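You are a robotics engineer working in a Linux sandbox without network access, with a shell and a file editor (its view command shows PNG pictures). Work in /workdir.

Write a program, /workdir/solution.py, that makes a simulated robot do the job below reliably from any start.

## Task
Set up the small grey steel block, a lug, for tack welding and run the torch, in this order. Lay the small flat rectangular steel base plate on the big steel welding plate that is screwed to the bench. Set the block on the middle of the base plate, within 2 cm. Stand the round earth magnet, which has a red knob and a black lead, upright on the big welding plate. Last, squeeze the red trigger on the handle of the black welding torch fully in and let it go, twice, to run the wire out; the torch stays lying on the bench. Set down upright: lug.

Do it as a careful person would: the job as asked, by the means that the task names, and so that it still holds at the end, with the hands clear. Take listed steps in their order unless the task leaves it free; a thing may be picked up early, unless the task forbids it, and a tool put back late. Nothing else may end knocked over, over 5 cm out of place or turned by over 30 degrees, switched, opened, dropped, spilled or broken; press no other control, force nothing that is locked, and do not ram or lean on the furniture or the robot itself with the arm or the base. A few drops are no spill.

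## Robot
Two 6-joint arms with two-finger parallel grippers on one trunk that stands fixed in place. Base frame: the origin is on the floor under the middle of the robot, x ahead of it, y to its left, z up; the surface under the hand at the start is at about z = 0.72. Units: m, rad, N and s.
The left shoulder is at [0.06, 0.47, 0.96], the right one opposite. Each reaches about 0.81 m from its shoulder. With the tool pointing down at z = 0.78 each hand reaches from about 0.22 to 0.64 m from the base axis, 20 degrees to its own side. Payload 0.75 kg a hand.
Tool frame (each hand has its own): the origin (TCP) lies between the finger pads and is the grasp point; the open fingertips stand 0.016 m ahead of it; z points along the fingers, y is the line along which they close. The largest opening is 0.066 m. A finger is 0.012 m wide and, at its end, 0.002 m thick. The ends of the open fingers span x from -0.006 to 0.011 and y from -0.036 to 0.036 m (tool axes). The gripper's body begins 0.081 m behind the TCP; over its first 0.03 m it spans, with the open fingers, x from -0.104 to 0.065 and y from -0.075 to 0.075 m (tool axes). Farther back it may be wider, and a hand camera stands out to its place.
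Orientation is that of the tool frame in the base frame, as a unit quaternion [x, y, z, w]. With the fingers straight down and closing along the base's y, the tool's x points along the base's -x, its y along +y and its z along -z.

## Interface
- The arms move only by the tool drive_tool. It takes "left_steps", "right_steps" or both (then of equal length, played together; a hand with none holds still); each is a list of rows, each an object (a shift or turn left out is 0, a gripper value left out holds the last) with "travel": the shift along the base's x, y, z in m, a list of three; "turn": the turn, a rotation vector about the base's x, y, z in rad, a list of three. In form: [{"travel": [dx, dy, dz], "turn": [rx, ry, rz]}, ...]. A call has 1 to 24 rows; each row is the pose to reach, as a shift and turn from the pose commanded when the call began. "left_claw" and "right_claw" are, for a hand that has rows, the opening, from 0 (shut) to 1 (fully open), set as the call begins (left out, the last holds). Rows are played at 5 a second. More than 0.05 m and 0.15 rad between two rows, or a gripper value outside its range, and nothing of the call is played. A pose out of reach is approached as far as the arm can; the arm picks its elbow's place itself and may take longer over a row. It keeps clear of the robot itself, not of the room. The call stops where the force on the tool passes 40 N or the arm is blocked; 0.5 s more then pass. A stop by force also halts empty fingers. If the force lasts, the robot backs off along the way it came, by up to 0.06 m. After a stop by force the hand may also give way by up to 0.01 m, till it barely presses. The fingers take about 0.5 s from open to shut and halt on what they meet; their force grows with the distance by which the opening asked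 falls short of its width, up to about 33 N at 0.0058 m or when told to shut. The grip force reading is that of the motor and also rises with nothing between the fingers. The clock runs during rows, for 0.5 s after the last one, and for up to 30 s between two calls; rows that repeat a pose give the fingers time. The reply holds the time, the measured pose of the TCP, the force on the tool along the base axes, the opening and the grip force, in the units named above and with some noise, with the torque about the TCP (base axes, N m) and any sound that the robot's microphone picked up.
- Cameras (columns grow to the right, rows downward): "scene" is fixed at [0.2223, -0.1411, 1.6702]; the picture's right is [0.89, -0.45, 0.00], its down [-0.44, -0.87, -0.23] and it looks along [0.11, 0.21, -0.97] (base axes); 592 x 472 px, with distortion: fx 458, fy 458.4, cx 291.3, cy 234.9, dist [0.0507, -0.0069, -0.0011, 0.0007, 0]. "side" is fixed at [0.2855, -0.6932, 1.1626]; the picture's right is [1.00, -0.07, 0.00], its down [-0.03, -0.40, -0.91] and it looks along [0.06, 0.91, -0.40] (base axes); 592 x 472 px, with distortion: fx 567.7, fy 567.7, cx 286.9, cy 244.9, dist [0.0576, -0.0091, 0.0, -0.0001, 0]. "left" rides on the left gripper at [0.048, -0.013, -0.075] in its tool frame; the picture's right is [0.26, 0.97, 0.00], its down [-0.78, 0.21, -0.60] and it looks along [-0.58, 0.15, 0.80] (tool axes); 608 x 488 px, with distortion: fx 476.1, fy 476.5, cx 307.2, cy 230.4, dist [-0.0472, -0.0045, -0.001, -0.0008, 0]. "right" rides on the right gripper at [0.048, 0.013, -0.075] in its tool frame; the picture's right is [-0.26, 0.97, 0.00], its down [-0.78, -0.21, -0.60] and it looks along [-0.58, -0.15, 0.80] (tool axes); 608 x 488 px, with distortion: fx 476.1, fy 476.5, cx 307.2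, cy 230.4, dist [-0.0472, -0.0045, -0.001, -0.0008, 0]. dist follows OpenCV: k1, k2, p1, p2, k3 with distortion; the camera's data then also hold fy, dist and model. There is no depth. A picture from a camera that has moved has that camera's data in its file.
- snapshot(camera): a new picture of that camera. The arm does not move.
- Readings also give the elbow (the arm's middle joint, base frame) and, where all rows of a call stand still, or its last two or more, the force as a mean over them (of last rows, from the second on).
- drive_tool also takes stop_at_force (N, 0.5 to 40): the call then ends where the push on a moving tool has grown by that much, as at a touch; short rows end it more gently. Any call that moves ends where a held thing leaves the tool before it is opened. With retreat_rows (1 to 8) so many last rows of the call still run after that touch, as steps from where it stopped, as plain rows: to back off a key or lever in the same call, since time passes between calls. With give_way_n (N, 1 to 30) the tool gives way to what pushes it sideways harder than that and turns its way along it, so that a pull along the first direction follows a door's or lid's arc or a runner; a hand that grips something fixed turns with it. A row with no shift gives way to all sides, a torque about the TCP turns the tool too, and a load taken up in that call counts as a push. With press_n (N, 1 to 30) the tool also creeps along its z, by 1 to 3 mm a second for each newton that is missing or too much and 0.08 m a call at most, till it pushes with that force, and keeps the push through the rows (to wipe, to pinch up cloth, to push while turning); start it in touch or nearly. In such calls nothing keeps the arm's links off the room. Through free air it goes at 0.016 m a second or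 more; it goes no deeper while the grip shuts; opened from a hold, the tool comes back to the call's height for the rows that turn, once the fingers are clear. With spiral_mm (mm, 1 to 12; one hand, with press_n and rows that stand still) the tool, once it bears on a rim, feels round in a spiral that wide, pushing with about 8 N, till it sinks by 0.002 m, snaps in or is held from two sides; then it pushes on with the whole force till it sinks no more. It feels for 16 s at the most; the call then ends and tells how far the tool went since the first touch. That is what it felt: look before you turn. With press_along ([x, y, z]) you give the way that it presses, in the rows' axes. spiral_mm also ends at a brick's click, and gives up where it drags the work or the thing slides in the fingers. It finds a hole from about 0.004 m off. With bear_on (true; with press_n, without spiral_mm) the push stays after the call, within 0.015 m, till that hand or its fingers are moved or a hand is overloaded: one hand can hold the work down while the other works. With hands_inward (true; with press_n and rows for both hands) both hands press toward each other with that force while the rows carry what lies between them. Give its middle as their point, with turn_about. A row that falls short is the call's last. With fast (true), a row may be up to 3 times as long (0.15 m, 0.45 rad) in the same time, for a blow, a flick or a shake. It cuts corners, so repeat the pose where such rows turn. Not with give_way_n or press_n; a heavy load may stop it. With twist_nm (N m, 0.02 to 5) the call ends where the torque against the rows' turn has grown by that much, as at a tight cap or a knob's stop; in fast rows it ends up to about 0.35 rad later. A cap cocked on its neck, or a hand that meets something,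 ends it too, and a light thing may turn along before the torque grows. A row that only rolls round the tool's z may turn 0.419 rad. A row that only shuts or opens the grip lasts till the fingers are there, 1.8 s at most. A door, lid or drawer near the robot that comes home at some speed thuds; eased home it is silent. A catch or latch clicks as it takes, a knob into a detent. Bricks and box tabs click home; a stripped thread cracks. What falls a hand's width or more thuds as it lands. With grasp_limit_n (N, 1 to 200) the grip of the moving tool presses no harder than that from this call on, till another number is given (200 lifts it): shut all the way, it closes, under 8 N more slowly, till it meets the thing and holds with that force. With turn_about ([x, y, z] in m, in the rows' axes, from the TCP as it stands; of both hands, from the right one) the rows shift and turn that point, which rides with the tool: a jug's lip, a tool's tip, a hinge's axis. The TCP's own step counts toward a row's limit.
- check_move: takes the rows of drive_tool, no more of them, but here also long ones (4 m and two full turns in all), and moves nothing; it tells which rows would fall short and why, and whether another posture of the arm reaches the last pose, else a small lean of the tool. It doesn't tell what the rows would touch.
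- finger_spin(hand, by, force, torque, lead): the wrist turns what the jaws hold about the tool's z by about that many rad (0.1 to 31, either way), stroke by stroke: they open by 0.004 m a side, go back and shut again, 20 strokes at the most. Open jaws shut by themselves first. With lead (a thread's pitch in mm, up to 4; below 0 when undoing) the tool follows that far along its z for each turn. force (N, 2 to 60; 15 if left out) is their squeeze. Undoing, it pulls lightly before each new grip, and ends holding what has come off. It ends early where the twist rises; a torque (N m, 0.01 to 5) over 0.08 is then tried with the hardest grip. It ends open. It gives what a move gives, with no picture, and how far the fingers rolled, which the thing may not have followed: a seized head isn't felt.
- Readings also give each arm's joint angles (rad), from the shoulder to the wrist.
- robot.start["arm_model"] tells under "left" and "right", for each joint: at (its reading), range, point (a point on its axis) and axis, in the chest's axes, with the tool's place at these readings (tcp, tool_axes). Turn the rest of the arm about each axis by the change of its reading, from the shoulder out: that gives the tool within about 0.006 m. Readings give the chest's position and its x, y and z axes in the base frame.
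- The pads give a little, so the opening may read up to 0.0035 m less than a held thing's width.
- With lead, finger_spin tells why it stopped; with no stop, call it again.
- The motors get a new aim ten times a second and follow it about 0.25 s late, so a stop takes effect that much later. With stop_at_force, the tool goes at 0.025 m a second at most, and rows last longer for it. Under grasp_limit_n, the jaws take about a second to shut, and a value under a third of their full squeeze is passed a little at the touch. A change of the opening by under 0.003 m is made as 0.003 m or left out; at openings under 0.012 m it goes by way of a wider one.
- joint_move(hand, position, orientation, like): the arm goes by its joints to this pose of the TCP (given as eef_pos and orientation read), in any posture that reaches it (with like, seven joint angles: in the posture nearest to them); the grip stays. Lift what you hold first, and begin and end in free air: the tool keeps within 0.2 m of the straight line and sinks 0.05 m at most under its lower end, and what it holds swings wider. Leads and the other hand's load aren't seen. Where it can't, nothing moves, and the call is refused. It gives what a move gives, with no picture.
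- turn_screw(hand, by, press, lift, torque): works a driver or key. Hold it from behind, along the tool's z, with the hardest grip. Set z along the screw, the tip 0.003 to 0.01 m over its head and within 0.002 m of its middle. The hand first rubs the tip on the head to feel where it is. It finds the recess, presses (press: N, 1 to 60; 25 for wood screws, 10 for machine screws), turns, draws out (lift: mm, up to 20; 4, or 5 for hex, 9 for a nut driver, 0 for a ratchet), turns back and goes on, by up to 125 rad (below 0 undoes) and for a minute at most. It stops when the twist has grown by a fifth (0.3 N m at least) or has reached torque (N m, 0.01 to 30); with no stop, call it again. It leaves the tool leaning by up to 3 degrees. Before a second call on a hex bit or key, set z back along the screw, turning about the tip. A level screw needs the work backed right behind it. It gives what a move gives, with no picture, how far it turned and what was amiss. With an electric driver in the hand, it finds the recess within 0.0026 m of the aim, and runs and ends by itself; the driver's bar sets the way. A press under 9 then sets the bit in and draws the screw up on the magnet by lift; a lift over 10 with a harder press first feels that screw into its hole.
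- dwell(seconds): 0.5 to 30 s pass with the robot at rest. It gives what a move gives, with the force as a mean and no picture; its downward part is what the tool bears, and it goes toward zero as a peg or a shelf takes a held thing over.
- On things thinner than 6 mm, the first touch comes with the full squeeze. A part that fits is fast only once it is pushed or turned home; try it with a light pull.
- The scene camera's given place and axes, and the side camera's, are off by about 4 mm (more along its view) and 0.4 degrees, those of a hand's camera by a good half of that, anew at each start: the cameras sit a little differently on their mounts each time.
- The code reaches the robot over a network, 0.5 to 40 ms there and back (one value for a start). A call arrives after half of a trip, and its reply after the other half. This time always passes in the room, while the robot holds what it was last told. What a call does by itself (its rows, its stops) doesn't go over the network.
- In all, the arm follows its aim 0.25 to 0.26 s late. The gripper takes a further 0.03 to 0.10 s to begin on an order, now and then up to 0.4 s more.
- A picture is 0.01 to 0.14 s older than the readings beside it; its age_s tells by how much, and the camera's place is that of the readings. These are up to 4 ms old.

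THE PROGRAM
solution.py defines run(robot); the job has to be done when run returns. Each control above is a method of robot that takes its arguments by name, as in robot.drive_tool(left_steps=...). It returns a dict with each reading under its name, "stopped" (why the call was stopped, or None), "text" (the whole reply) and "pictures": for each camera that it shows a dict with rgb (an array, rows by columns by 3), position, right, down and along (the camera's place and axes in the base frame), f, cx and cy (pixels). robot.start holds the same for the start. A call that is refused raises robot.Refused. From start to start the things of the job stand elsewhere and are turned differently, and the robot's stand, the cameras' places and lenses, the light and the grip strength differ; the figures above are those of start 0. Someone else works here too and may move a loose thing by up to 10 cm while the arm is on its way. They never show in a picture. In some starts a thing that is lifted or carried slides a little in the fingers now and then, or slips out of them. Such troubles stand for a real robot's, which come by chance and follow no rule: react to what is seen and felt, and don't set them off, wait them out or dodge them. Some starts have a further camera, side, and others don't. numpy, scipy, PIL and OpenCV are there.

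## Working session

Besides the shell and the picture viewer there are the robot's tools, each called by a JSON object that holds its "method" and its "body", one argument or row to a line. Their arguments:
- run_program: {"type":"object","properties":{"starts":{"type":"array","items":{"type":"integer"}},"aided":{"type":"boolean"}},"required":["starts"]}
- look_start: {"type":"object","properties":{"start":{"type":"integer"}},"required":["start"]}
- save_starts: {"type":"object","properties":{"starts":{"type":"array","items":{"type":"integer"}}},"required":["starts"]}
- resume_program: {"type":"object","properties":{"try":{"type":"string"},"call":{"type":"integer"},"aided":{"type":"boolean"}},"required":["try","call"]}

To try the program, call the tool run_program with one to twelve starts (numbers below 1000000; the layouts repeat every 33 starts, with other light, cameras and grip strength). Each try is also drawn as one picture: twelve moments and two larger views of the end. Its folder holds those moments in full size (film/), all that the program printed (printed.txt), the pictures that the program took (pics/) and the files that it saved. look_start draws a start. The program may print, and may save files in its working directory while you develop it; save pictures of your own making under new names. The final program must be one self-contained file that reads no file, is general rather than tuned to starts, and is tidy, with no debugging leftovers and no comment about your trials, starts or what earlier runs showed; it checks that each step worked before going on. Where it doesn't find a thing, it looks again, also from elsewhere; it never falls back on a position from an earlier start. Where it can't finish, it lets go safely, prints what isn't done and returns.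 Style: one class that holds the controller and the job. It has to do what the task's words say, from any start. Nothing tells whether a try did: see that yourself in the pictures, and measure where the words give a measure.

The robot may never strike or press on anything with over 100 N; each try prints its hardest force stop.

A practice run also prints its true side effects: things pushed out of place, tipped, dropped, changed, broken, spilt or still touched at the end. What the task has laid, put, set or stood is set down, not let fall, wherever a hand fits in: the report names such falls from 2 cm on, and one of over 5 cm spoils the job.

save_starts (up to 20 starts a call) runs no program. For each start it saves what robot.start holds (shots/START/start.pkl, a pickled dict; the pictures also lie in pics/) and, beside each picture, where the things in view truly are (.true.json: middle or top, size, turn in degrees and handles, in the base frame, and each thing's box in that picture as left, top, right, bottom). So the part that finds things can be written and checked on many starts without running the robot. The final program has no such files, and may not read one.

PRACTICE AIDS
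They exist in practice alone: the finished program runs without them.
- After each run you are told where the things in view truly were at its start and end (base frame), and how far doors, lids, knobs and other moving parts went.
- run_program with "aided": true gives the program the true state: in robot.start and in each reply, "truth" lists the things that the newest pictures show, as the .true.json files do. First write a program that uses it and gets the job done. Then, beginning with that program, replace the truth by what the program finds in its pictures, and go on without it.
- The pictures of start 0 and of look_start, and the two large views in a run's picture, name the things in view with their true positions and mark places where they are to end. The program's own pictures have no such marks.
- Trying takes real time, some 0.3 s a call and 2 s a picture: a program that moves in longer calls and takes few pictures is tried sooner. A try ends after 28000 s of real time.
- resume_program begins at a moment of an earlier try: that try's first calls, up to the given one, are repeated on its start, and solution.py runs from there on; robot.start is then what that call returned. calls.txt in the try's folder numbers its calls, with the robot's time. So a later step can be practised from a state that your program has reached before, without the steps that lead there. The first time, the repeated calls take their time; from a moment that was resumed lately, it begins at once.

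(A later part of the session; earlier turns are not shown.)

{"method": "run_program", "body": {
  "starts": [547,551,552,554,555,556,557,558,559,560,544,532]
}}

```text
start 547: the program ran to its end; ended at 427 s after 136 calls; force stops 0; side effects: none; picture: runs/075_start547/film.png
truly, at the start (base frame, m): steel base plate middle [0.238, -0.025, 0.724], turned 30.0 degrees; welding plate top [0.55, 0.19, 0.732], turned -90.0 degrees; steel lug middle [0.269, 0.082, 0.735], turned -100.0 degrees; steel base plate top top [0.238, -0.025, 0.728], turned 30.0 degrees; earth magnet middle [0.536, -0.07, 0.743], turned -149.0 degrees; torch trigger middle [0.444, -0.256, 0.735], slid to -0.0 (shut 0.0, open 0.005); welding torch middle [0.435, -0.236, 0.735], turned -90.0 degrees; earth lead middle [0.527, -0.3, 0.751]; drive wheel middle [0.65, -0.215, 0.85], turned to 0.0 degrees (shut 0.0, open 360.0); pliers middle [0.552, 0.427, 0.728], turned 5.0 degrees; bench grinder start button middle [0.572, -0.299, 0.765], slid to -0.0 (shut 0.0, open 0.005); bench grinder stop button middle [0.572, -0.343, 0.765], slid to -0.0 (shut 0.0, open 0.005); wire brush middle [0.535, 0.515, 0.74], turned 0.0 degrees
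truly, at the end (base frame, m): steel base plate middle [0.49, 0.258, 0.736], turned 39.0 degrees; welding plate top [0.55, 0.19, 0.732], turned -90.0 degrees; steel lug middle [0.484, 0.256, 0.755], turned -111.0 degrees; steel base plate top top [0.49, 0.258, 0.74], turned 39.0 degrees; earth magnet middle [0.463, 0.065, 0.755], turned -115.0 degrees; torch trigger middle [0.44, -0.256, 0.735], slid to -0.0 (shut 0.0, open 0.005)
truly, parts that move: torch trigger slides from 0 (shut) to 5 (open) mm: -0 at the start, -0 to 5.1 on the way, -0 at the end; drive wheel turns from 0 (shut) to 360 (open) degrees: 0 at the start, 0 to 0 on the way, 0 at the end; bench grinder start button slides from 0 (shut) to 5 (open) mm: -0 at the start, -0 to -0 on the way, -0 at the end; bench grinder stop button slides from 0 (shut) to 5 (open) mm: -0 at the start, -0 to -0 on the way, -0 at the end; welder power switch turns from 0 (shut) to 90 (open) degrees: 90 at the start, 90 to 90 on the way, 90 at the end; current dial turns from -60 (shut) to 60 (open) degrees: 0 at the start, 0 to 0 on the way, 0 at the end; trigger mode switch turns from 0 (shut) to 90 (open) degrees: 0 at the start, 0 to 0 on the way, 0 at the end
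The job is done.

start 551: the program ran to its end; ended at 505 s after 162 calls; force stops 1, the hardest at 40 N; side effects: none; picture: runs/075_start551/film.png
truly, at the start (base frame, m): steel base plate middle [0.273, -0.082, 0.724], turned 12.0 degrees; welding plate top [0.6, 0.19, 0.732], turned -90.0 degrees; steel lug middle [0.233, 0.261, 0.735], turned -37.0 degrees; steel base plate top top [0.273, -0.082, 0.728], turned 12.0 degrees; earth magnet middle [0.6, -0.129, 0.743], turned -117.0 degrees; torch trigger middle [0.494, -0.257, 0.735], slid to -0.0 (shut 0.0, open 0.005); welding torch middle [0.485, -0.236, 0.735], turned -90.0 degrees; bench grinder start button middle [0.622, -0.299, 0.765], slid to -0.0 (shut 0.0, open 0.005); drive wheel middle [0.7, -0.215, 0.85], turned to 0.0 degrees (shut 0.0, open 360.0); bench grinder stop button middle [0.622, -0.343, 0.765], slid to -0.0 (shut 0.0, open 0.005); earth lead middle [0.551, -0.403, 0.742]; pliers middle [0.602, 0.427, 0.728], turned 5.0 degrees
truly, at the end (base frame, m): steel base plate middle [0.532, 0.25, 0.736], turned -51.0 degrees; welding plate top [0.6, 0.19, 0.732], turned -90.0 degrees; steel lug middle [0.527, 0.242, 0.755], turned -141.0 degrees; steel base plate top top [0.532, 0.25, 0.74], turned -51.0 degrees; earth magnet middle [0.505, 0.049, 0.755], turned -85.0 degrees; torch trigger middle [0.493, -0.256, 0.735], slid to -0.0 (shut 0.0, open 0.005)
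truly, parts that move: torch trigger slides from 0 (shut) to 5 (open) mm: -0 at the start, -0 to 5 on the way, -0 at the end; bench grinder start button slides from 0 (shut) to 5 (open) mm: -0 at the start, -0 to -0 on the way, -0 at the end; drive wheel turns from 0 (shut) to 360 (open) degrees: 0 at the start, 0 to 0 on the way, 0 at the end; bench grinder stop button slides from 0 (shut) to 5 (open) mm: -0 at the start, -0 to -0 on the way, -0 at the end; bench scale tare button slides from 0 (shut) to 2 (open) mm: -0 at the start, -0 to -0 on the way, -0 at the end
The job is done.

start 552: the program ran to its end; ended at 342 s after 125 calls; force stops 0; side effects: none; picture: runs/075_start552/film.png
truly, at the start (base frame, m): steel base plate middle [0.352, 0.091, 0.724], turned 48.0 degrees; welding plate top [0.55, 0.24, 0.732], turned -90.0 degrees; steel lug middle [0.371, 0.255, 0.735], turned -128.0 degrees; steel base plate top top [0.352, 0.091, 0.728], turned 48.0 degrees; earth magnet middle [0.567, -0.02, 0.743], turned -170.0 degrees; torch trigger middle [0.444, -0.206, 0.735], slid to -0.0 (shut 0.0, open 0.005); welding torch middle [0.435, -0.186, 0.735], turned -90.0 degrees; pliers middle [0.552, 0.477, 0.728], turned 5.0 degrees; drive wheel middle [0.65, -0.165, 0.85], turned to 0.0 degrees (shut 0.0, open 360.0); bench grinder start button middle [0.572, -0.249, 0.765], slid to -0.0 (shut 0.0, open 0.005)
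truly, at the end (base frame, m): steel base plate middle [0.497, 0.304, 0.736], turned 49.0 degrees; welding plate top [0.55, 0.24, 0.732], turned -90.0 degrees; steel lug middle [0.493, 0.302, 0.755], turned -141.0 degrees; steel base plate top top [0.497, 0.304, 0.74], turned 49.0 degrees; earth magnet middle [0.46, 0.095, 0.755], turned -135.0 degrees; torch trigger middle [0.439, -0.207, 0.735], slid to -0.0 (shut 0.0, open 0.005)
truly, parts that move: torch trigger slides from 0 (shut) to 5 (open) mm: -0 at the start, -0 to 5 on the way, -0 at the end; drive wheel turns from 0 (shut) to 360 (open) degrees: 0 at the start, 0 to 0 on the way, 0 at the end; bench grinder start button slides from 0 (shut) to 5 (open) mm: -0 at the start, -0 to -0 on the way, -0 at the end; bench grinder stop button slides from 0 (shut) to 5 (open) mm: -0 at the start, -0 to -0 on the way, -0 at the end; bench scale tare button slides from 0 (shut) to 2 (open) mm: -0 at the start, -0 to -0 on the way, -0 at the end; welder power switch turns from 0 (shut) to 90 (open) degrees: 90 at the start, 90 to 90 on the way, 90 at the end; current dial turns from -60 (shut) to 60 (open) degrees: 0 at the start, 0 to 0 on the way, 0 at the end; trigger mode switch turns from 0 (shut) to 90 (open) degrees: 0 at the start, 0 to 0 on the way, 0 at the end
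The job is done.

start 554: the program ran to its end; ended at 657 s after 206 calls; force stops 1, the hardest at 40 N; side effects: none; picture: runs/075_start554/film.png
truly, at the start (base frame, m): steel base plate middle [0.261, -0.099, 0.724], turned 103.0 degrees; welding plate top [0.6, 0.19, 0.732], turned -90.0 degrees; steel lug middle [0.287, 0.246, 0.735], turned 138.0 degrees; steel base plate top top [0.261, -0.099, 0.728], turned 103.0 degrees; earth magnet middle [0.603, -0.089, 0.743], turned 142.0 degrees; torch trigger middle [0.494, -0.257, 0.735], slid to -0.0 (shut 0.0, open 0.005); welding torch middle [0.485, -0.236, 0.735], turned -90.0 degrees; drive wheel middle [0.7, -0.215, 0.85], turned to 0.0 degrees (shut 0.0, open 360.0); bench grinder start button middle [0.622, -0.299, 0.765], slid to -0.0 (shut 0.0, open 0.005)
truly, at the end (base frame, m): steel base plate middle [0.537, 0.267, 0.736], turned 141.0 degrees; welding plate top [0.6, 0.19, 0.732], turned -90.0 degrees; steel lug middle [0.54, 0.268, 0.755], turned 42.0 degrees; steel base plate top top [0.537, 0.267, 0.74], turned 141.0 degrees; earth magnet middle [0.49, 0.069, 0.755], turned 177.0 degrees; torch trigger middle [0.49, -0.257, 0.735], slid to -0.0 (shut 0.0, open 0.005)
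truly, parts that move: torch trigger slides from 0 (shut) to 5 (open) mm: -0 at the start, -0 to 5 on the way, -0 at the end; drive wheel turns from 0 (shut) to 360 (open) degrees: 0 at the start, 0 to 0 on the way, 0 at the end; bench grinder start button slides from 0 (shut) to 5 (open) mm: -0 at the start, -0 to -0 on the way, -0 at the end; bench grinder stop button slides from 0 (shut) to 5 (open) mm: -0 at the start, -0 to -0 on the way, -0 at the end
Setback: the hand does not see the thing as it was.
The job is done.

start 555: the program ran to its end; ended at 420 s after 136 calls; force stops 0; side effects: none; picture: runs/075_start555/film.png
truly, at the start (base frame, m): steel base plate middle [0.227, 0.045, 0.724], turned 6.0 degrees; welding plate top [0.6, 0.19, 0.732], turned -90.0 degrees; steel lug middle [0.237, 0.262, 0.735], turned 19.0 degrees; steel base plate top top [0.227, 0.045, 0.728], turned 6.0 degrees; earth magnet middle [0.598, -0.103, 0.743], turned -86.0 degrees; torch trigger middle [0.494, -0.257, 0.735], slid to -0.0 (shut 0.0, open 0.005); welding torch middle [0.485, -0.236, 0.735], turned -90.0 degrees; drive wheel middle [0.7, -0.215, 0.85], turned to 0.0 degrees (shut 0.0, open 360.0); bench grinder start button middle [0.622, -0.299, 0.765], slid to -0.0 (shut 0.0, open 0.005); bench grinder stop button middle [0.622, -0.343, 0.765], slid to -0.0 (shut 0.0, open 0.005)
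truly, at the end (base frame, m): steel base plate middle [0.534, 0.259, 0.736], turned 89.0 degrees; welding plate top [0.6, 0.19, 0.732], turned -90.0 degrees; steel lug middle [0.538, 0.253, 0.755], turned 79.0 degrees; steel base plate top top [0.534, 0.259, 0.74], turned 89.0 degrees; earth magnet middle [0.501, 0.075, 0.755], turned -64.0 degrees; torch trigger middle [0.486, -0.256, 0.735], slid to -0.0 (shut 0.0, open 0.005)
truly, parts that move: torch trigger slides from 0 (shut) to 5 (open) mm: -0 at the start, -0 to 5.1 on the way, -0 at the end; drive wheel turns from 0 (shut) to 360 (open) degrees: 0 at the start, 0 to 0 on the way, 0 at the end; bench grinder start button slides from 0 (shut) to 5 (open) mm: -0 at the start, -0 to -0 on the way, -0 at the end; bench grinder stop button slides from 0 (shut) to 5 (open) mm: -0 at the start, -0 to -0 on the way, -0 at the end; bench scale tare button slides from 0 (shut) to 2 (open) mm: -0 at the start, -0 to -0 on the way, -0 at the end; welder power switch turns from 0 (shut) to 90 (open) degrees: 90 at the start, 90 to 90 on the way, 90 at the end
The job is done.

start 556: the program ran to its end; ended at 673 s after 223 calls; force stops 0; side effects: none; picture: runs/075_start556/film.png
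truly, at the start (base frame, m): steel base plate middle [0.286, -0.085, 0.724], turned -112.0 degrees; welding plate top [0.629, -0.219, 0.732], turned -135.0 degrees; steel lug middle [0.54, -0.001, 0.735], turned -25.0 degrees; steel base plate top top [0.286, -0.085, 0.728], turned -112.0 degrees; earth magnet middle [0.431, -0.443, 0.743], turned -178.0 degrees; torch trigger middle [0.239, -0.46, 0.735], slid to -0.0 (shut 0.0, open 0.005); drive wheel middle [0.414, -0.576, 0.85], turned to 0.0 degrees (shut 0.0, open 360.0); bench grinder start button middle [0.299, -0.581, 0.765], slid to -0.0 (shut 0.0, open 0.005); welding torch middle [0.247, -0.439, 0.735], turned -135.0 degrees; bench grinder stop button middle [0.268, -0.612, 0.765], slid to -0.0 (shut 0.0, open 0.005); quench pot middle [0.573, -0.608, 0.773], turned -135.0 degrees; earth lead middle [0.222, -0.622, 0.727]
truly, at the end (base frame, m): steel base plate middle [0.553, -0.202, 0.736], turned -140.0 degrees; welding plate top [0.629, -0.219, 0.732], turned -135.0 degrees; steel lug middle [0.552, -0.196, 0.755], turned 0.0 degrees; steel base plate top top [0.553, -0.202, 0.74], turned -140.0 degrees; earth magnet middle [0.565, -0.327, 0.755], turned -131.0 degrees; torch trigger middle [0.233, -0.454, 0.735], slid to -0.0 (shut 0.0, open 0.005); welding torch middle [0.241, -0.433, 0.735], turned -134.0 degrees
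truly, parts that move: torch trigger slides from 0 (shut) to 5 (open) mm: -0 at the start, -0 to 5.1 on the way, -0 at the end; drive wheel turns from 0 (shut) to 360 (open) degrees: 0 at the start, 0 to 0 on the way, 0 at the end; bench grinder start button slides from 0 (shut) to 5 (open) mm: -0 at the start, -0 to -0 on the way, -0 at the end; bench grinder stop button slides from 0 (shut) to 5 (open) mm: -0 at the start, -0 to -0 on the way, -0 at the end; bench scale tare button slides from 0 (shut) to 2 (open) mm: -0 at the start, -0 to -0 on the way, -0 at the end; welder power switch turns from 0 (shut) to 90 (open) degrees: 90 at the start, 90 to 90 on the way, 90 at the end; current dial turns from -60 (shut) to 60 (open) degrees: 0 at the start, 0 to 0 on the way, 0 at the end; trigger mode switch turns from 0 (shut) to 90 (open) degrees: 0 at the start, 0 to 0 on the way, 0 at the end
Setback: something is in the way of the right hand.
Setback: something is in the way of the right hand.
Setback: something is in the way of the right hand.
The job is done.

start 557: the program ran to its end; ended at 531 s after 172 calls; force stops 0; side effects: none; picture: runs/075_start557/film.png
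truly, at the start (base frame, m): steel base plate middle [0.251, 0.06, 0.724], turned 97.0 degrees; welding plate top [0.6, 0.29, 0.732], turned -90.0 degrees; steel lug middle [0.249, 0.191, 0.735], turned -171.0 degrees; steel base plate top top [0.251, 0.06, 0.728], turned 97.0 degrees; earth magnet middle [0.587, 0.02, 0.743], turned 121.0 degrees; torch trigger middle [0.494, -0.157, 0.735], slid to -0.0 (shut 0.0, open 0.005); pliers middle [0.602, 0.527, 0.728], turned 5.0 degrees; welding torch middle [0.485, -0.136, 0.735], turned -90.0 degrees; wire brush middle [0.585, 0.615, 0.74], turned 0.0 degrees; bench grinder start button middle [0.622, -0.199, 0.765], slid to -0.0 (shut 0.0, open 0.005); angle iron offcut middle [0.825, 0.2, 0.735], turned -96.0 degrees; drive wheel middle [0.7, -0.115, 0.85], turned to 0.0 degrees (shut 0.0, open 360.0)
truly, at the end (base frame, m): steel base plate middle [0.55, 0.364, 0.736], turned 103.0 degrees; welding plate top [0.6, 0.29, 0.732], turned -90.0 degrees; steel lug middle [0.554, 0.369, 0.755], turned -86.0 degrees; steel base plate top top [0.55, 0.364, 0.74], turned 103.0 degrees; earth magnet middle [0.529, 0.164, 0.755], turned 172.0 degrees; torch trigger middle [0.489, -0.157, 0.735], slid to -0.0 (shut 0.0, open 0.005)
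truly, parts that move: torch trigger slides from 0 (shut) to 5 (open) mm: -0 at the start, -0 to 5 on the way, -0 at the end; bench grinder start button slides from 0 (shut) to 5 (open) mm: -0 at the start, -0 to -0 on the way, -0 at the end; drive wheel turns from 0 (shut) to 360 (open) degrees: 0 at the start, 0 to 0 on the way, 0 at the end; bench grinder stop button slides from 0 (shut) to 5 (open) mm: -0 at the start, -0 to -0 on the way, -0 at the end; welder power switch turns from 0 (shut) to 90 (open) degrees: 90 at the start, 90 to 90 on the way, 90 at the end
Setback: the hand does not see the thing as it was.
The job is done.

start 558: the program ran to its end; ended at 2350 s after 584 calls; force stops 0; side effects: none; picture: runs/075_start558/film.png
truly, at the start (base frame, m): steel base plate middle [0.219, 0.07, 0.724], turned 96.0 degrees; welding plate top [0.6, 0.19, 0.732], turned -90.0 degrees; steel lug middle [0.432, 0.099, 0.735], turned -8.0 degrees; steel base plate top top [0.219, 0.07, 0.728], turned 96.0 degrees; earth magnet middle [0.596, -0.078, 0.743], turned 170.0 degrees; torch trigger middle [0.494, -0.257, 0.735], slid to -0.0 (shut 0.0, open 0.005); welding torch middle [0.485, -0.236, 0.735], turned -90.0 degrees; drive wheel middle [0.7, -0.215, 0.85], turned to 0.0 degrees (shut 0.0, open 360.0); bench grinder start button middle [0.622, -0.299, 0.765], slid to -0.0 (shut 0.0, open 0.005); bench grinder stop button middle [0.622, -0.343, 0.765], slid to -0.0 (shut 0.0, open 0.005); earth lead middle [0.591, -0.382, 0.727]; pliers middle [0.602, 0.427, 0.728], turned 5.0 degrees
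truly, at the end (base frame, m): steel base plate middle [0.542, 0.259, 0.736], turned 41.0 degrees; welding plate top [0.6, 0.19, 0.732], turned -90.0 degrees; steel lug middle [0.539, 0.258, 0.755], turned 12.0 degrees; steel base plate top top [0.542, 0.259, 0.74], turned 41.0 degrees; earth magnet middle [0.494, 0.056, 0.755], turned -153.0 degrees; torch trigger middle [0.49, -0.257, 0.735], slid to -0.0 (shut 0.0, open 0.005)
truly, parts that move: torch trigger slides from 0 (shut) to 5 (open) mm: -0 at the start, -0 to 5.1 on the way, -0 at the end; drive wheel turns from 0 (shut) to 360 (open) degrees: 0 at the start, 0 to 0 on the way, 0 at the end; bench grinder start button slides from 0 (shut) to 5 (open) mm: -0 at the start, -0 to -0 on the way, -0 at the end; bench grinder stop button slides from 0 (shut) to 5 (open) mm: -0 at the start, -0 to -0 on the way, -0 at the end; welder power switch turns from 0 (shut) to 90 (open) degrees: 90 at the start, 90 to 90 on the way, 90 at the end; upper bench drawer slides from 0 (shut) to 360 (open) mm: 0 at the start, 0 to 0 on the way, 0 at the end; current dial turns from -60 (shut) to 60 (open) degrees: 0 at the start, 0 to 0 on the way, 0 at the end; bench scale tare button slides from 0 (shut) to 2 (open) mm: -0 at the start, -0 to -0 on the way, -0 at the end
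Setback: the hand does not see the thing as it was.
Setback: no hand can get at the lug.
Setback: the hand does not see the thing as it was.
Setback: no hand can get at the lug.
Setback: no hand can get at the lug.
Setback: no hand can get at the lug.
Setback: no hand can get at the lug.
Setback: no hand can get at the lug.
Setback: no hand can get at the lug.
Setback: no hand can get at the lug.
Setback: no hand can get at the lug.
Setback: no hand can get at the lug.
Setback: no hand can get at the lug.
The job is done.

start 559: the program ran to its end; ended at 768 s after 220 calls; force stops 0; side effects: none; picture: runs/075_start559/film.png
truly, at the start (base frame, m): steel base plate middle [0.37, 0.069, 0.724], turned 116.0 degrees; welding plate top [0.6, 0.24, 0.732], turned -90.0 degrees; steel lug middle [0.332, 0.188, 0.735], turned 17.0 degrees; steel base plate top top [0.37, 0.069, 0.728], turned 116.0 degrees; earth magnet middle [0.581, -0.1, 0.743], turned 72.0 degrees; torch trigger middle [0.494, -0.206, 0.735], slid to -0.0 (shut 0.0, open 0.005); pliers middle [0.602, 0.477, 0.728], turned 5.0 degrees; welding torch middle [0.485, -0.186, 0.735], turned -90.0 degrees; wire brush middle [0.585, 0.565, 0.74], turned 0.0 degrees; drive wheel middle [0.7, -0.165, 0.85], turned to 0.0 degrees (shut 0.0, open 360.0); bench grinder start button middle [0.622, -0.249, 0.765], slid to -0.0 (shut 0.0, open 0.005); earth lead middle [0.58, -0.266, 0.732]; bench grinder stop button middle [0.622, -0.293, 0.765], slid to -0.0 (shut 0.0, open 0.005)
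truly, at the end (base frame, m): steel base plate middle [0.539, 0.317, 0.736], turned 110.0 degrees; welding plate top [0.6, 0.24, 0.732], turned -90.0 degrees; steel lug middle [0.538, 0.312, 0.755], turned 19.0 degrees; steel base plate top top [0.539, 0.317, 0.74], turned 110.0 degrees; earth magnet middle [0.523, 0.115, 0.755], turned 94.0 degrees; torch trigger middle [0.49, -0.206, 0.735], slid to -0.0 (shut 0.0, open 0.005)
truly, parts that move: torch trigger slides from 0 (shut) to 5 (open) mm: -0 at the start, -0 to 5.1 on the way, -0 at the end; drive wheel turns from 0 (shut) to 360 (open) degrees: 0 at the start, 0 to 0 on the way, 0 at the end; bench grinder start button slides from 0 (shut) to 5 (open) mm: -0 at the start, -0 to -0 on the way, -0 at the end; bench grinder stop button slides from 0 (shut) to 5 (open) mm: -0 at the start, -0 to -0 on the way, -0 at the end; bench scale tare button slides from 0 (shut) to 2 (open) mm: -0 at the start, -0 to -0 on the way, -0 at the end
Setback: the right hand stopped in row 24 (right hand): the held thing left the tool; the commanded pose is now the measured one.
The job is done.

start 560: the program ran to its end; ended at 499 s after 152 calls; force stops 0; side effects: none; picture: runs/075_start560/film.png
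truly, at the start (base frame, m): steel base plate middle [0.347, 0.022, 0.724], turned 41.0 degrees; welding plate top [0.6, 0.19, 0.732], turned -90.0 degrees; steel lug middle [0.427, 0.219, 0.735], turned 29.0 degrees; steel base plate top top [0.347, 0.022, 0.728], turned 41.0 degrees; earth magnet middle [0.581, -0.082, 0.743], turned -93.0 degrees; torch trigger middle [0.494, -0.257, 0.735], slid to -0.0 (shut 0.0, open 0.005); welding torch middle [0.485, -0.236, 0.735], turned -90.0 degrees; drive wheel middle [0.7, -0.215, 0.85], turned to 0.0 degrees (shut 0.0, open 360.0); bench grinder start button middle [0.622, -0.299, 0.765], slid to -0.0 (shut 0.0, open 0.005); bench grinder stop button middle [0.622, -0.343, 0.765], slid to -0.0 (shut 0.0, open 0.005); earth lead middle [0.564, -0.404, 0.739]; pliers middle [0.602, 0.427, 0.728], turned 5.0 degrees
truly, at the end (base frame, m): steel base plate middle [0.544, 0.291, 0.736], turned 53.0 degrees; welding plate top [0.6, 0.19, 0.732], turned -90.0 degrees; steel lug middle [0.554, 0.294, 0.755], turned 34.0 degrees; steel base plate top top [0.544, 0.291, 0.74], turned 53.0 degrees; earth magnet middle [0.509, 0.065, 0.755], turned -69.0 degrees; torch trigger middle [0.485, -0.256, 0.735], slid to -0.0 (shut 0.0, open 0.005)
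truly, parts that move: torch trigger slides from 0 (shut) to 5 (open) mm: -0 at the start, -0 to 5 on the way, -0 at the end; drive wheel turns from 0 (shut) to 360 (open) degrees: 0 at the start, 0 to 0 on the way, 0 at the end; bench grinder start button slides from 0 (shut) to 5 (open) mm: -0 at the start, -0 to -0 on the way, -0 at the end; bench grinder stop button slides from 0 (shut) to 5 (open) mm: -0 at the start, -0 to -0 on the way, -0 at the end
The job is done.

start 544: the program ran to its end; ended at 818 s after 231 calls; force stops 0; side effects: none; picture: runs/075_start544/film.png
truly, at the start (base frame, m): steel base plate middle [0.286, 0.053, 0.724], turned -86.0 degrees; welding plate top [0.65, 0.24, 0.732], turned -90.0 degrees; steel lug middle [0.427, 0.246, 0.735], turned 153.0 degrees; steel base plate top top [0.286, 0.053, 0.728], turned -86.0 degrees; earth magnet middle [0.624, -0.145, 0.743], turned -90.0 degrees; torch trigger middle [0.544, -0.207, 0.735], slid to -0.0 (shut 0.0, open 0.005); welding torch middle [0.535, -0.186, 0.735], turned -90.0 degrees; bench grinder start button middle [0.672, -0.249, 0.765], slid to -0.0 (shut 0.0, open 0.005); bench grinder stop button middle [0.672, -0.293, 0.765], slid to -0.0 (shut 0.0, open 0.005); drive wheel middle [0.75, -0.165, 0.85], turned to 0.0 degrees (shut 0.0, open 360.0); earth lead middle [0.646, -0.345, 0.74]
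truly, at the end (base frame, m): steel base plate middle [0.603, 0.336, 0.736], turned -40.0 degrees; welding plate top [0.65, 0.24, 0.732], turned -90.0 degrees; steel lug middle [0.605, 0.338, 0.755], turned 100.0 degrees; steel base plate top top [0.603, 0.336, 0.74], turned -40.0 degrees; earth magnet middle [0.582, 0.127, 0.755], turned -72.0 degrees; torch trigger middle [0.529, -0.206, 0.735], slid to -0.0 (shut 0.0, open 0.005)
truly, parts that move: torch trigger slides from 0 (shut) to 5 (open) mm: -0 at the start, -0 to 5.1 on the way, -0 at the end; bench grinder start button slides from 0 (shut) to 5 (open) mm: -0 at the start, -0 to -0 on the way, -0 at the end; bench grinder stop button slides from 0 (shut) to 5 (open) mm: -0 at the start, -0 to -0 on the way, -0 at the end; drive wheel turns from 0 (shut) to 360 (open) degrees: 0 at the start, 0 to 0 on the way, 0 at the end; bench scale tare button slides from 0 (shut) to 2 (open) mm: -0 at the start, -0 to -0 on the way, -0 at the end
Setback: the fingers shut to 0.0578 m.
The job is done.

start 532: the program ran to its end; ended at 585 s after 169 calls; force stops 2, the hardest at 40 N; side effects: none; picture: runs/075_start532/film.png
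truly, at the start (base frame, m): steel base plate middle [0.341, -0.061, 0.724], turned 73.0 degrees; welding plate top [0.6, 0.19, 0.732], turned -90.0 degrees; steel lug middle [0.229, 0.235, 0.735], turned -94.0 degrees; steel base plate top top [0.341, -0.061, 0.728], turned 73.0 degrees; earth magnet middle [0.591, -0.057, 0.743], turned 64.0 degrees; torch trigger middle [0.494, -0.256, 0.735], slid to -0.0 (shut 0.0, open 0.005); welding torch middle [0.485, -0.236, 0.735], turned -90.0 degrees; pliers middle [0.602, 0.427, 0.728], turned 5.0 degrees; drive wheel middle [0.7, -0.215, 0.85], turned to 0.0 degrees (shut 0.0, open 360.0); bench grinder start button middle [0.622, -0.299, 0.765], slid to -0.0 (shut 0.0, open 0.005); bench grinder stop button middle [0.622, -0.343, 0.765], slid to -0.0 (shut 0.0, open 0.005)
truly, at the end (base frame, m): steel base plate middle [0.519, 0.214, 0.736], turned 103.0 degrees; welding plate top [0.6, 0.19, 0.732], turned -90.0 degrees; steel lug middle [0.525, 0.216, 0.755], turned -2.0 degrees; steel base plate top top [0.519, 0.214, 0.74], turned 103.0 degrees; earth magnet middle [0.528, 0.065, 0.755], turned 73.0 degrees; torch trigger middle [0.491, -0.256, 0.735], slid to -0.0 (shut 0.0, open 0.005)
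truly, parts that move: torch trigger slides from 0 (shut) to 5 (open) mm: -0 at the start, -0 to 5.1 on the way, -0 at the end; drive wheel turns from 0 (shut) to 360 (open) degrees: 0 at the start, 0 to 0 on the way, 0 at the end; bench grinder start button slides from 0 (shut) to 5 (open) mm: -0 at the start, -0 to -0 on the way, -0 at the end; bench grinder stop button slides from 0 (shut) to 5 (open) mm: -0 at the start, -0 to -0 on the way, -0 at the end; bench scale tare button slides from 0 (shut) to 2 (open) mm: -0 at the start, -0 to -0 on the way, -0 at the end
Setback: the left hand stopped in row 12 (left hand): the held thing left the tool; the commanded pose is now the measured one.
Setback: the right hand stopped in row 2 (right hand): the force on the tool passed its limit at 40 N (the readings are from after the stop); the commanded pose is now the measured one.
The job is done.
```

View /workdir/runs/075_start558/film.png

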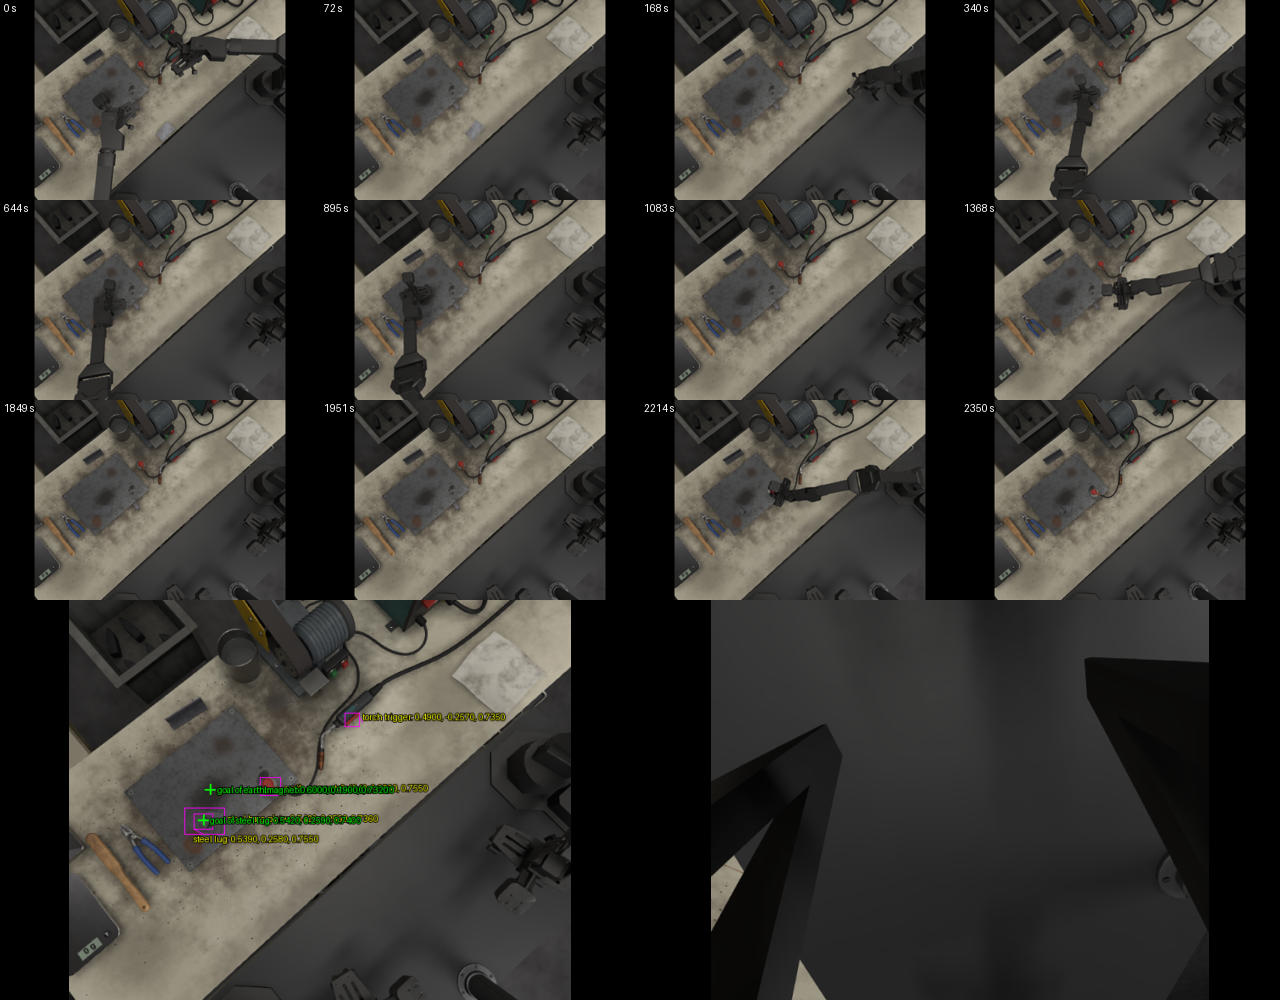

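```bash
cd /workdir; sed -n 300,510p dev/p3.py
```

```text
        for _ in range(count if np.isfinite(costs.min()) else 0):
            hand, yaw, lean = np.unravel_index(costs.argmin(), costs.shape)
            costs += 2 * np.maximum(np.cos(YAWS - YAWS[yaw]), 0)[:, None]
            self.travel(HANDS[hand], poses[yaw, lean])
            yield HANDS[hand]

    def inspect(self, thing):
        """A thing as a hand sees it from close by, or None if it is not there.

        A lug by the base plate is measured from that plate, which cancels the hand's own error.
        """
        base, found = self.things.get(BASE_PLATE), None
        beside = shows_by_lines(thing) and np.linalg.norm(thing.foot - base.foot) < 0.11
        for hand in self.visits(thing.foot, 0.115, 2):
            mark = self.sight(hand, base, 0.04) if beside else None
            error = mark.foot - base.foot if mark else np.zeros(3)
            guess = thing_at(thing.foot + error, thing.foot[2], thing.yaw, thing.size)
            seen = self.sight(hand, guess, 0.07)
            if seen and (not shows_by_lines(seen) or lies_over(self.plate, seen.foot, 0.008)):
                found = seen
                found.foot -= error
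                if mark or not beside:
                    break
        if found and beside:
            found.foot[2] = PLATE_Z + lies_over(base, found.foot) * BASE_PLATE[2]
        return found

    def doubts(self, thing):
        """How many attempts have failed at the place where a thing seems to be."""
        return sum(np.linalg.norm(pose[:2] - thing.foot[:2]) < 0.02 for _, pose in self.failures)

    def credit(self, kind, thing, from_afar):
        """What the job's course so far adds to the score of a place where a thing seems to be."""
        credit = -0.1 * (thing.size != kind) - 0.05 * min(self.doubts(thing), 2) * from_afar
        if self.lies_aslant(thing) or mimics_corner(self.plate, thing):   # only a fall leaves it so
            credit -= 0.15 if self.failures and kind not in self.done else 1
        if kind == BASE_PLATE:
            credit += 0.15 * np.exp(-np.sum((thing.foot - self.laid) ** 2) / 0.025 ** 2)
        return credit

    def identify(self, kind, view, spot=None):
        """A thing's likeliest place in a fixed camera's view, or in a hand's view of a spot."""
        known = self.obstacles()
        if kind in (BASE_PLATE, LUG):
            for frame, box in known:
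                hide(view, to_base(frame, corners(*box)), 2 if spot is None else 25)
        centre, radius = ((0.42, 0), 0.55) if spot is None else (spot, 0.25)
        levels = (BENCH_Z,) if kind == LUG else (BENCH_Z, PLATE_Z)
        sizes = {LUG: LUGS, MAGNET: MAGNETS}.get(kind, (kind,)) if self.failures else (kind,)
        found = [(score + self.credit(kind, thing, spot is None), thing)
                 for size, level in itertools.product(sizes, levels)
                 for score, thing in find_things(view, size, level, centre, radius)
                 if fits_level(self.plate, thing) and thing.foot[0] > PLATFORM[0][1]
                 and distance_to(known, thing.foot + 0.02 * UP) > 0.005]
        return likeliest(found, 0.58 if kind == BASE_PLATE else 0.5)

    def fixed_view(self, camera):
        view = self.look(camera)
        hide(view, corners(*PLATFORM), 2)
        return view

    def further_views(self, near):
        """The side camera's view, then the hands' from over the bench, each with its spot."""
        if "side" in self.robot.start["pictures"]:
            yield self.fixed_view("side"), None
        for spot in nearest_first(LOOKOUTS, near):
            for hand in self.visits(spot, 0.28, 1):
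                yield self.look(hand), spot

    def guesses(self, kind):
        """Places at which to look for a thing that the scene camera does not show."""
        last = self.last_seen.get(kind)
        near = last.foot if last else MIDDLE
        elsewhere = (self.identify(kind, view, spot) for view, spot in self.further_views(near))
        on_plate = []
        if kind == LUG:
            spots = np.vstack([self.things[BASE_PLATE].foot, to_base(self.plate, PLATE_SPOTS)])
            on_plate = [thing_at(spot, PLATE_Z, 0, LUG) for spot in nearest_first(spots, near)
                        if lies_over(self.plate, spot)]
        return itertools.chain(*(([last], on_plate, elsewhere) if last else (elsewhere, on_plate)))

    def locate(self, kind, scene):
        """Find a thing. The scene camera's word will do, save for one that may have toppled."""
        thing, last = self.identify(kind, scene), self.last_seen.get(kind)
        unsure = {LUG: self.failures or last and on_steel(last),
                  MAGNET: thing and (thing.size != kind or self.doubts(thing))}
        if thing and not unsure.get(kind):
            return thing
        for guess in filter(None, itertools.chain([thing], self.guesses(kind))):
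            thing = self.inspect(guess)
            if thing:
                return thing
        raise Setback(f"the {NAMES[kind]} is nowhere to be seen")

    def survey(self):
        """Find the welding plate, once, and all things anew."""
        scene = self.fixed_view("scene")
        if self.plate is None:
            views = itertools.chain([(scene, None)], self.further_views(MIDDLE))
            self.plate = next(filter(None, (find_welding_plate(view) for view, _ in views)), None)
        if self.plate is None:
            raise Setback("the welding plate is nowhere to be seen")
        self.last_seen.update(self.things)
        self.things = {}
        for kind in NAMES:
            self.things[kind] = self.locate(kind, scene)
        self.torch_home = self.torch_home or self.things[TORCH_HANDLE]

    # ---- handling

    def approach(self, hand, thing, turn, lean, shift=np.zeros(3)):
        """Bring the open fingers just over a thing, by sight; returns the pose on it."""
        def grasp():
            return grasp_pose(thing.size, to_base(thing, shift), thing.yaw + turn, lean)

        self.attempt = hand, grasp()
        self.travel(hand, backed(grasp(), 0.085, 0.025))
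        thing = self.expect(hand, thing, 0.045)
        clear = 0.016 if thing.size == BASE_PLATE else 0.03
        self.arms[hand].at_work = True
        self.move(hand, backed(grasp(), clear + 0.012))
        for _ in range(4):
            thing = self.expect(hand, thing, 0.0)
            self.move(hand, backed(grasp(), clear), 0.003, stride=0.008)
            miss = (self.pose(hand) - grasp())[:3] @ tool_axes(grasp())
            if abs(miss[1]) < (0.0008 if thing.size == BASE_PLATE else 0.002):
                break
        return grasp()

    def approach_knob(self, hand, thing, turn, lean):
        """The same for the magnet, from above: a hand that met its stiff lead would shove it off.

        Close by, the lead may hide the knob; then the look before has to do.
        """
        def grasp():
            return grasp_pose(thing.size, thing.foot, thing.yaw + turn, lean)

        self.attempt = hand, grasp()
        way = way_up(hand, grasp(), self.fixtures())
        self.travel(hand, vantage(hand, grasp(), self.obstacles()))
        thing = self.expect(hand, thing, 0.045)
        self.arms[hand].at_work = True
        self.move(hand, grasp() + 0.06 * way, 0.008)
        for height in (0.022, 0.006):
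            self.move(hand, grasp() + height * way, 0.005, stride=0.008)
            thing = self.sight(hand, thing, 0.0) or thing
        return grasp()

    def straddle(self, hand, grasp):
        """Lower the fingertips to the bench on both sides of the base plate, which barely fits."""
        aim, across = grasp, np.r_[tool_axes(grasp)[:, 1], 0, 0]
        for _ in range(3):
            self.drive(hand, [raised(aim, -0.003)], touching=True, stride=0.006)
            miss = self.pose(hand) - grasp
            if miss[2] < 0.007:
                return
            aim = aim - 0.5 * (miss @ across) * across
            self.move(hand, backed(aim, 0.016), 0.003, stride=0.008)
        raise Setback("a fingertip keeps landing on the base plate")

    def pick(self, hand, thing, turn, lean):
        """Take hold of a thing and check the grip by its width; returns the hand's pose."""
        approach = self.approach_knob if thing.size in MAGNETS else self.approach
        grasp = approach(hand, thing, turn, lean)
        if thing.size == BASE_PLATE:
            self.straddle(hand, grasp)
        else:
            self.move(hand, grasp, 0.0035, stride=0.005)
        across = thing.size[1] if abs(np.cos(turn)) > 0.7 else thing.size[0]
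        least, most = GRIP_WIDTHS.get(thing.size, (across - 0.0045, across + 0.002))
        if not least < self.set_fingers(hand, 0.0) < most:
            raise Setback(f"the fingers shut to {self.width(hand)} m")
        return self.pose(hand)

    def take_bearings(self, hand, place):
        """Look at the base plate from over the pose in which the lug is to be set on it.

        Returns that pose in the hand's own reckoning, with the hand's tilt and rise there.
        """
        arm, base = self.arms[hand], self.things[BASE_PLATE]
        self.attempt = hand, place
        self.travel(hand, vantage(hand, place, self.obstacles()))
        seen = self.expect(hand, base, 0.04)
        return place + np.r_[seen.foot - base.foot, 0, 0], arm.tilt, arm.rise

    def transfer(self, kind, plan):
        """Take a thing, carry it low and set it down as planned."""
        thing, goal, hand, arm = self.things[kind], plan.goal, plan.hand, self.arms[plan.hand]
        start = grasp_pose(thing.size, thing.foot, thing.yaw + plan.turn, plan.lean)
        end = place = grasp_pose(goal.size, goal.foot, goal.yaw + plan.turn, plan.last_lean)
        underside = to_base(thing, top_face(thing.size) * [1, 1, 0])
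        load = np.c_[(underside - start[:3]) @ tool_axes(start), np.zeros(4)]
        obstacles = higher_than(max(thing.foot[2], goal.foot[2]), self.obstacles(kind))
        up, across, _ = best_route(hand, start, end, obstacles, load)
        bearings = self.take_bearings(hand, end) if kind == LUG and on_steel(goal) else None

        taken = self.pick(hand, thing, plan.turn, plan.lean)
        arm.carrying, self.attempt = [taken], (hand, start)
        lost = min(self.width(hand), 0.032 if kind == MAGNET else 1) - 0.005
        if kind == MAGNET and not self.bears_weight(hand):
            self.draw_in(hand, taken)
            return
        self.move(hand, taken + up - start, 0.008, stride=0.01)
        if bearings:
            place, arm.tilt, arm.rise = bearings
        arm.carrying, self.attempt = [taken, place], (hand, end)
        if self.width(hand) > lost:
            self.drive(hand, [raised(place, across[2] - end[2])], stride=0.02)
            self.move(hand, raised(place, 0.026), 0.012 if kind == MAGNET else 0.005)
        if self.width(hand) < lost:
            raise Setback(f"the {NAMES[kind]} has slipped from the fingers")
```

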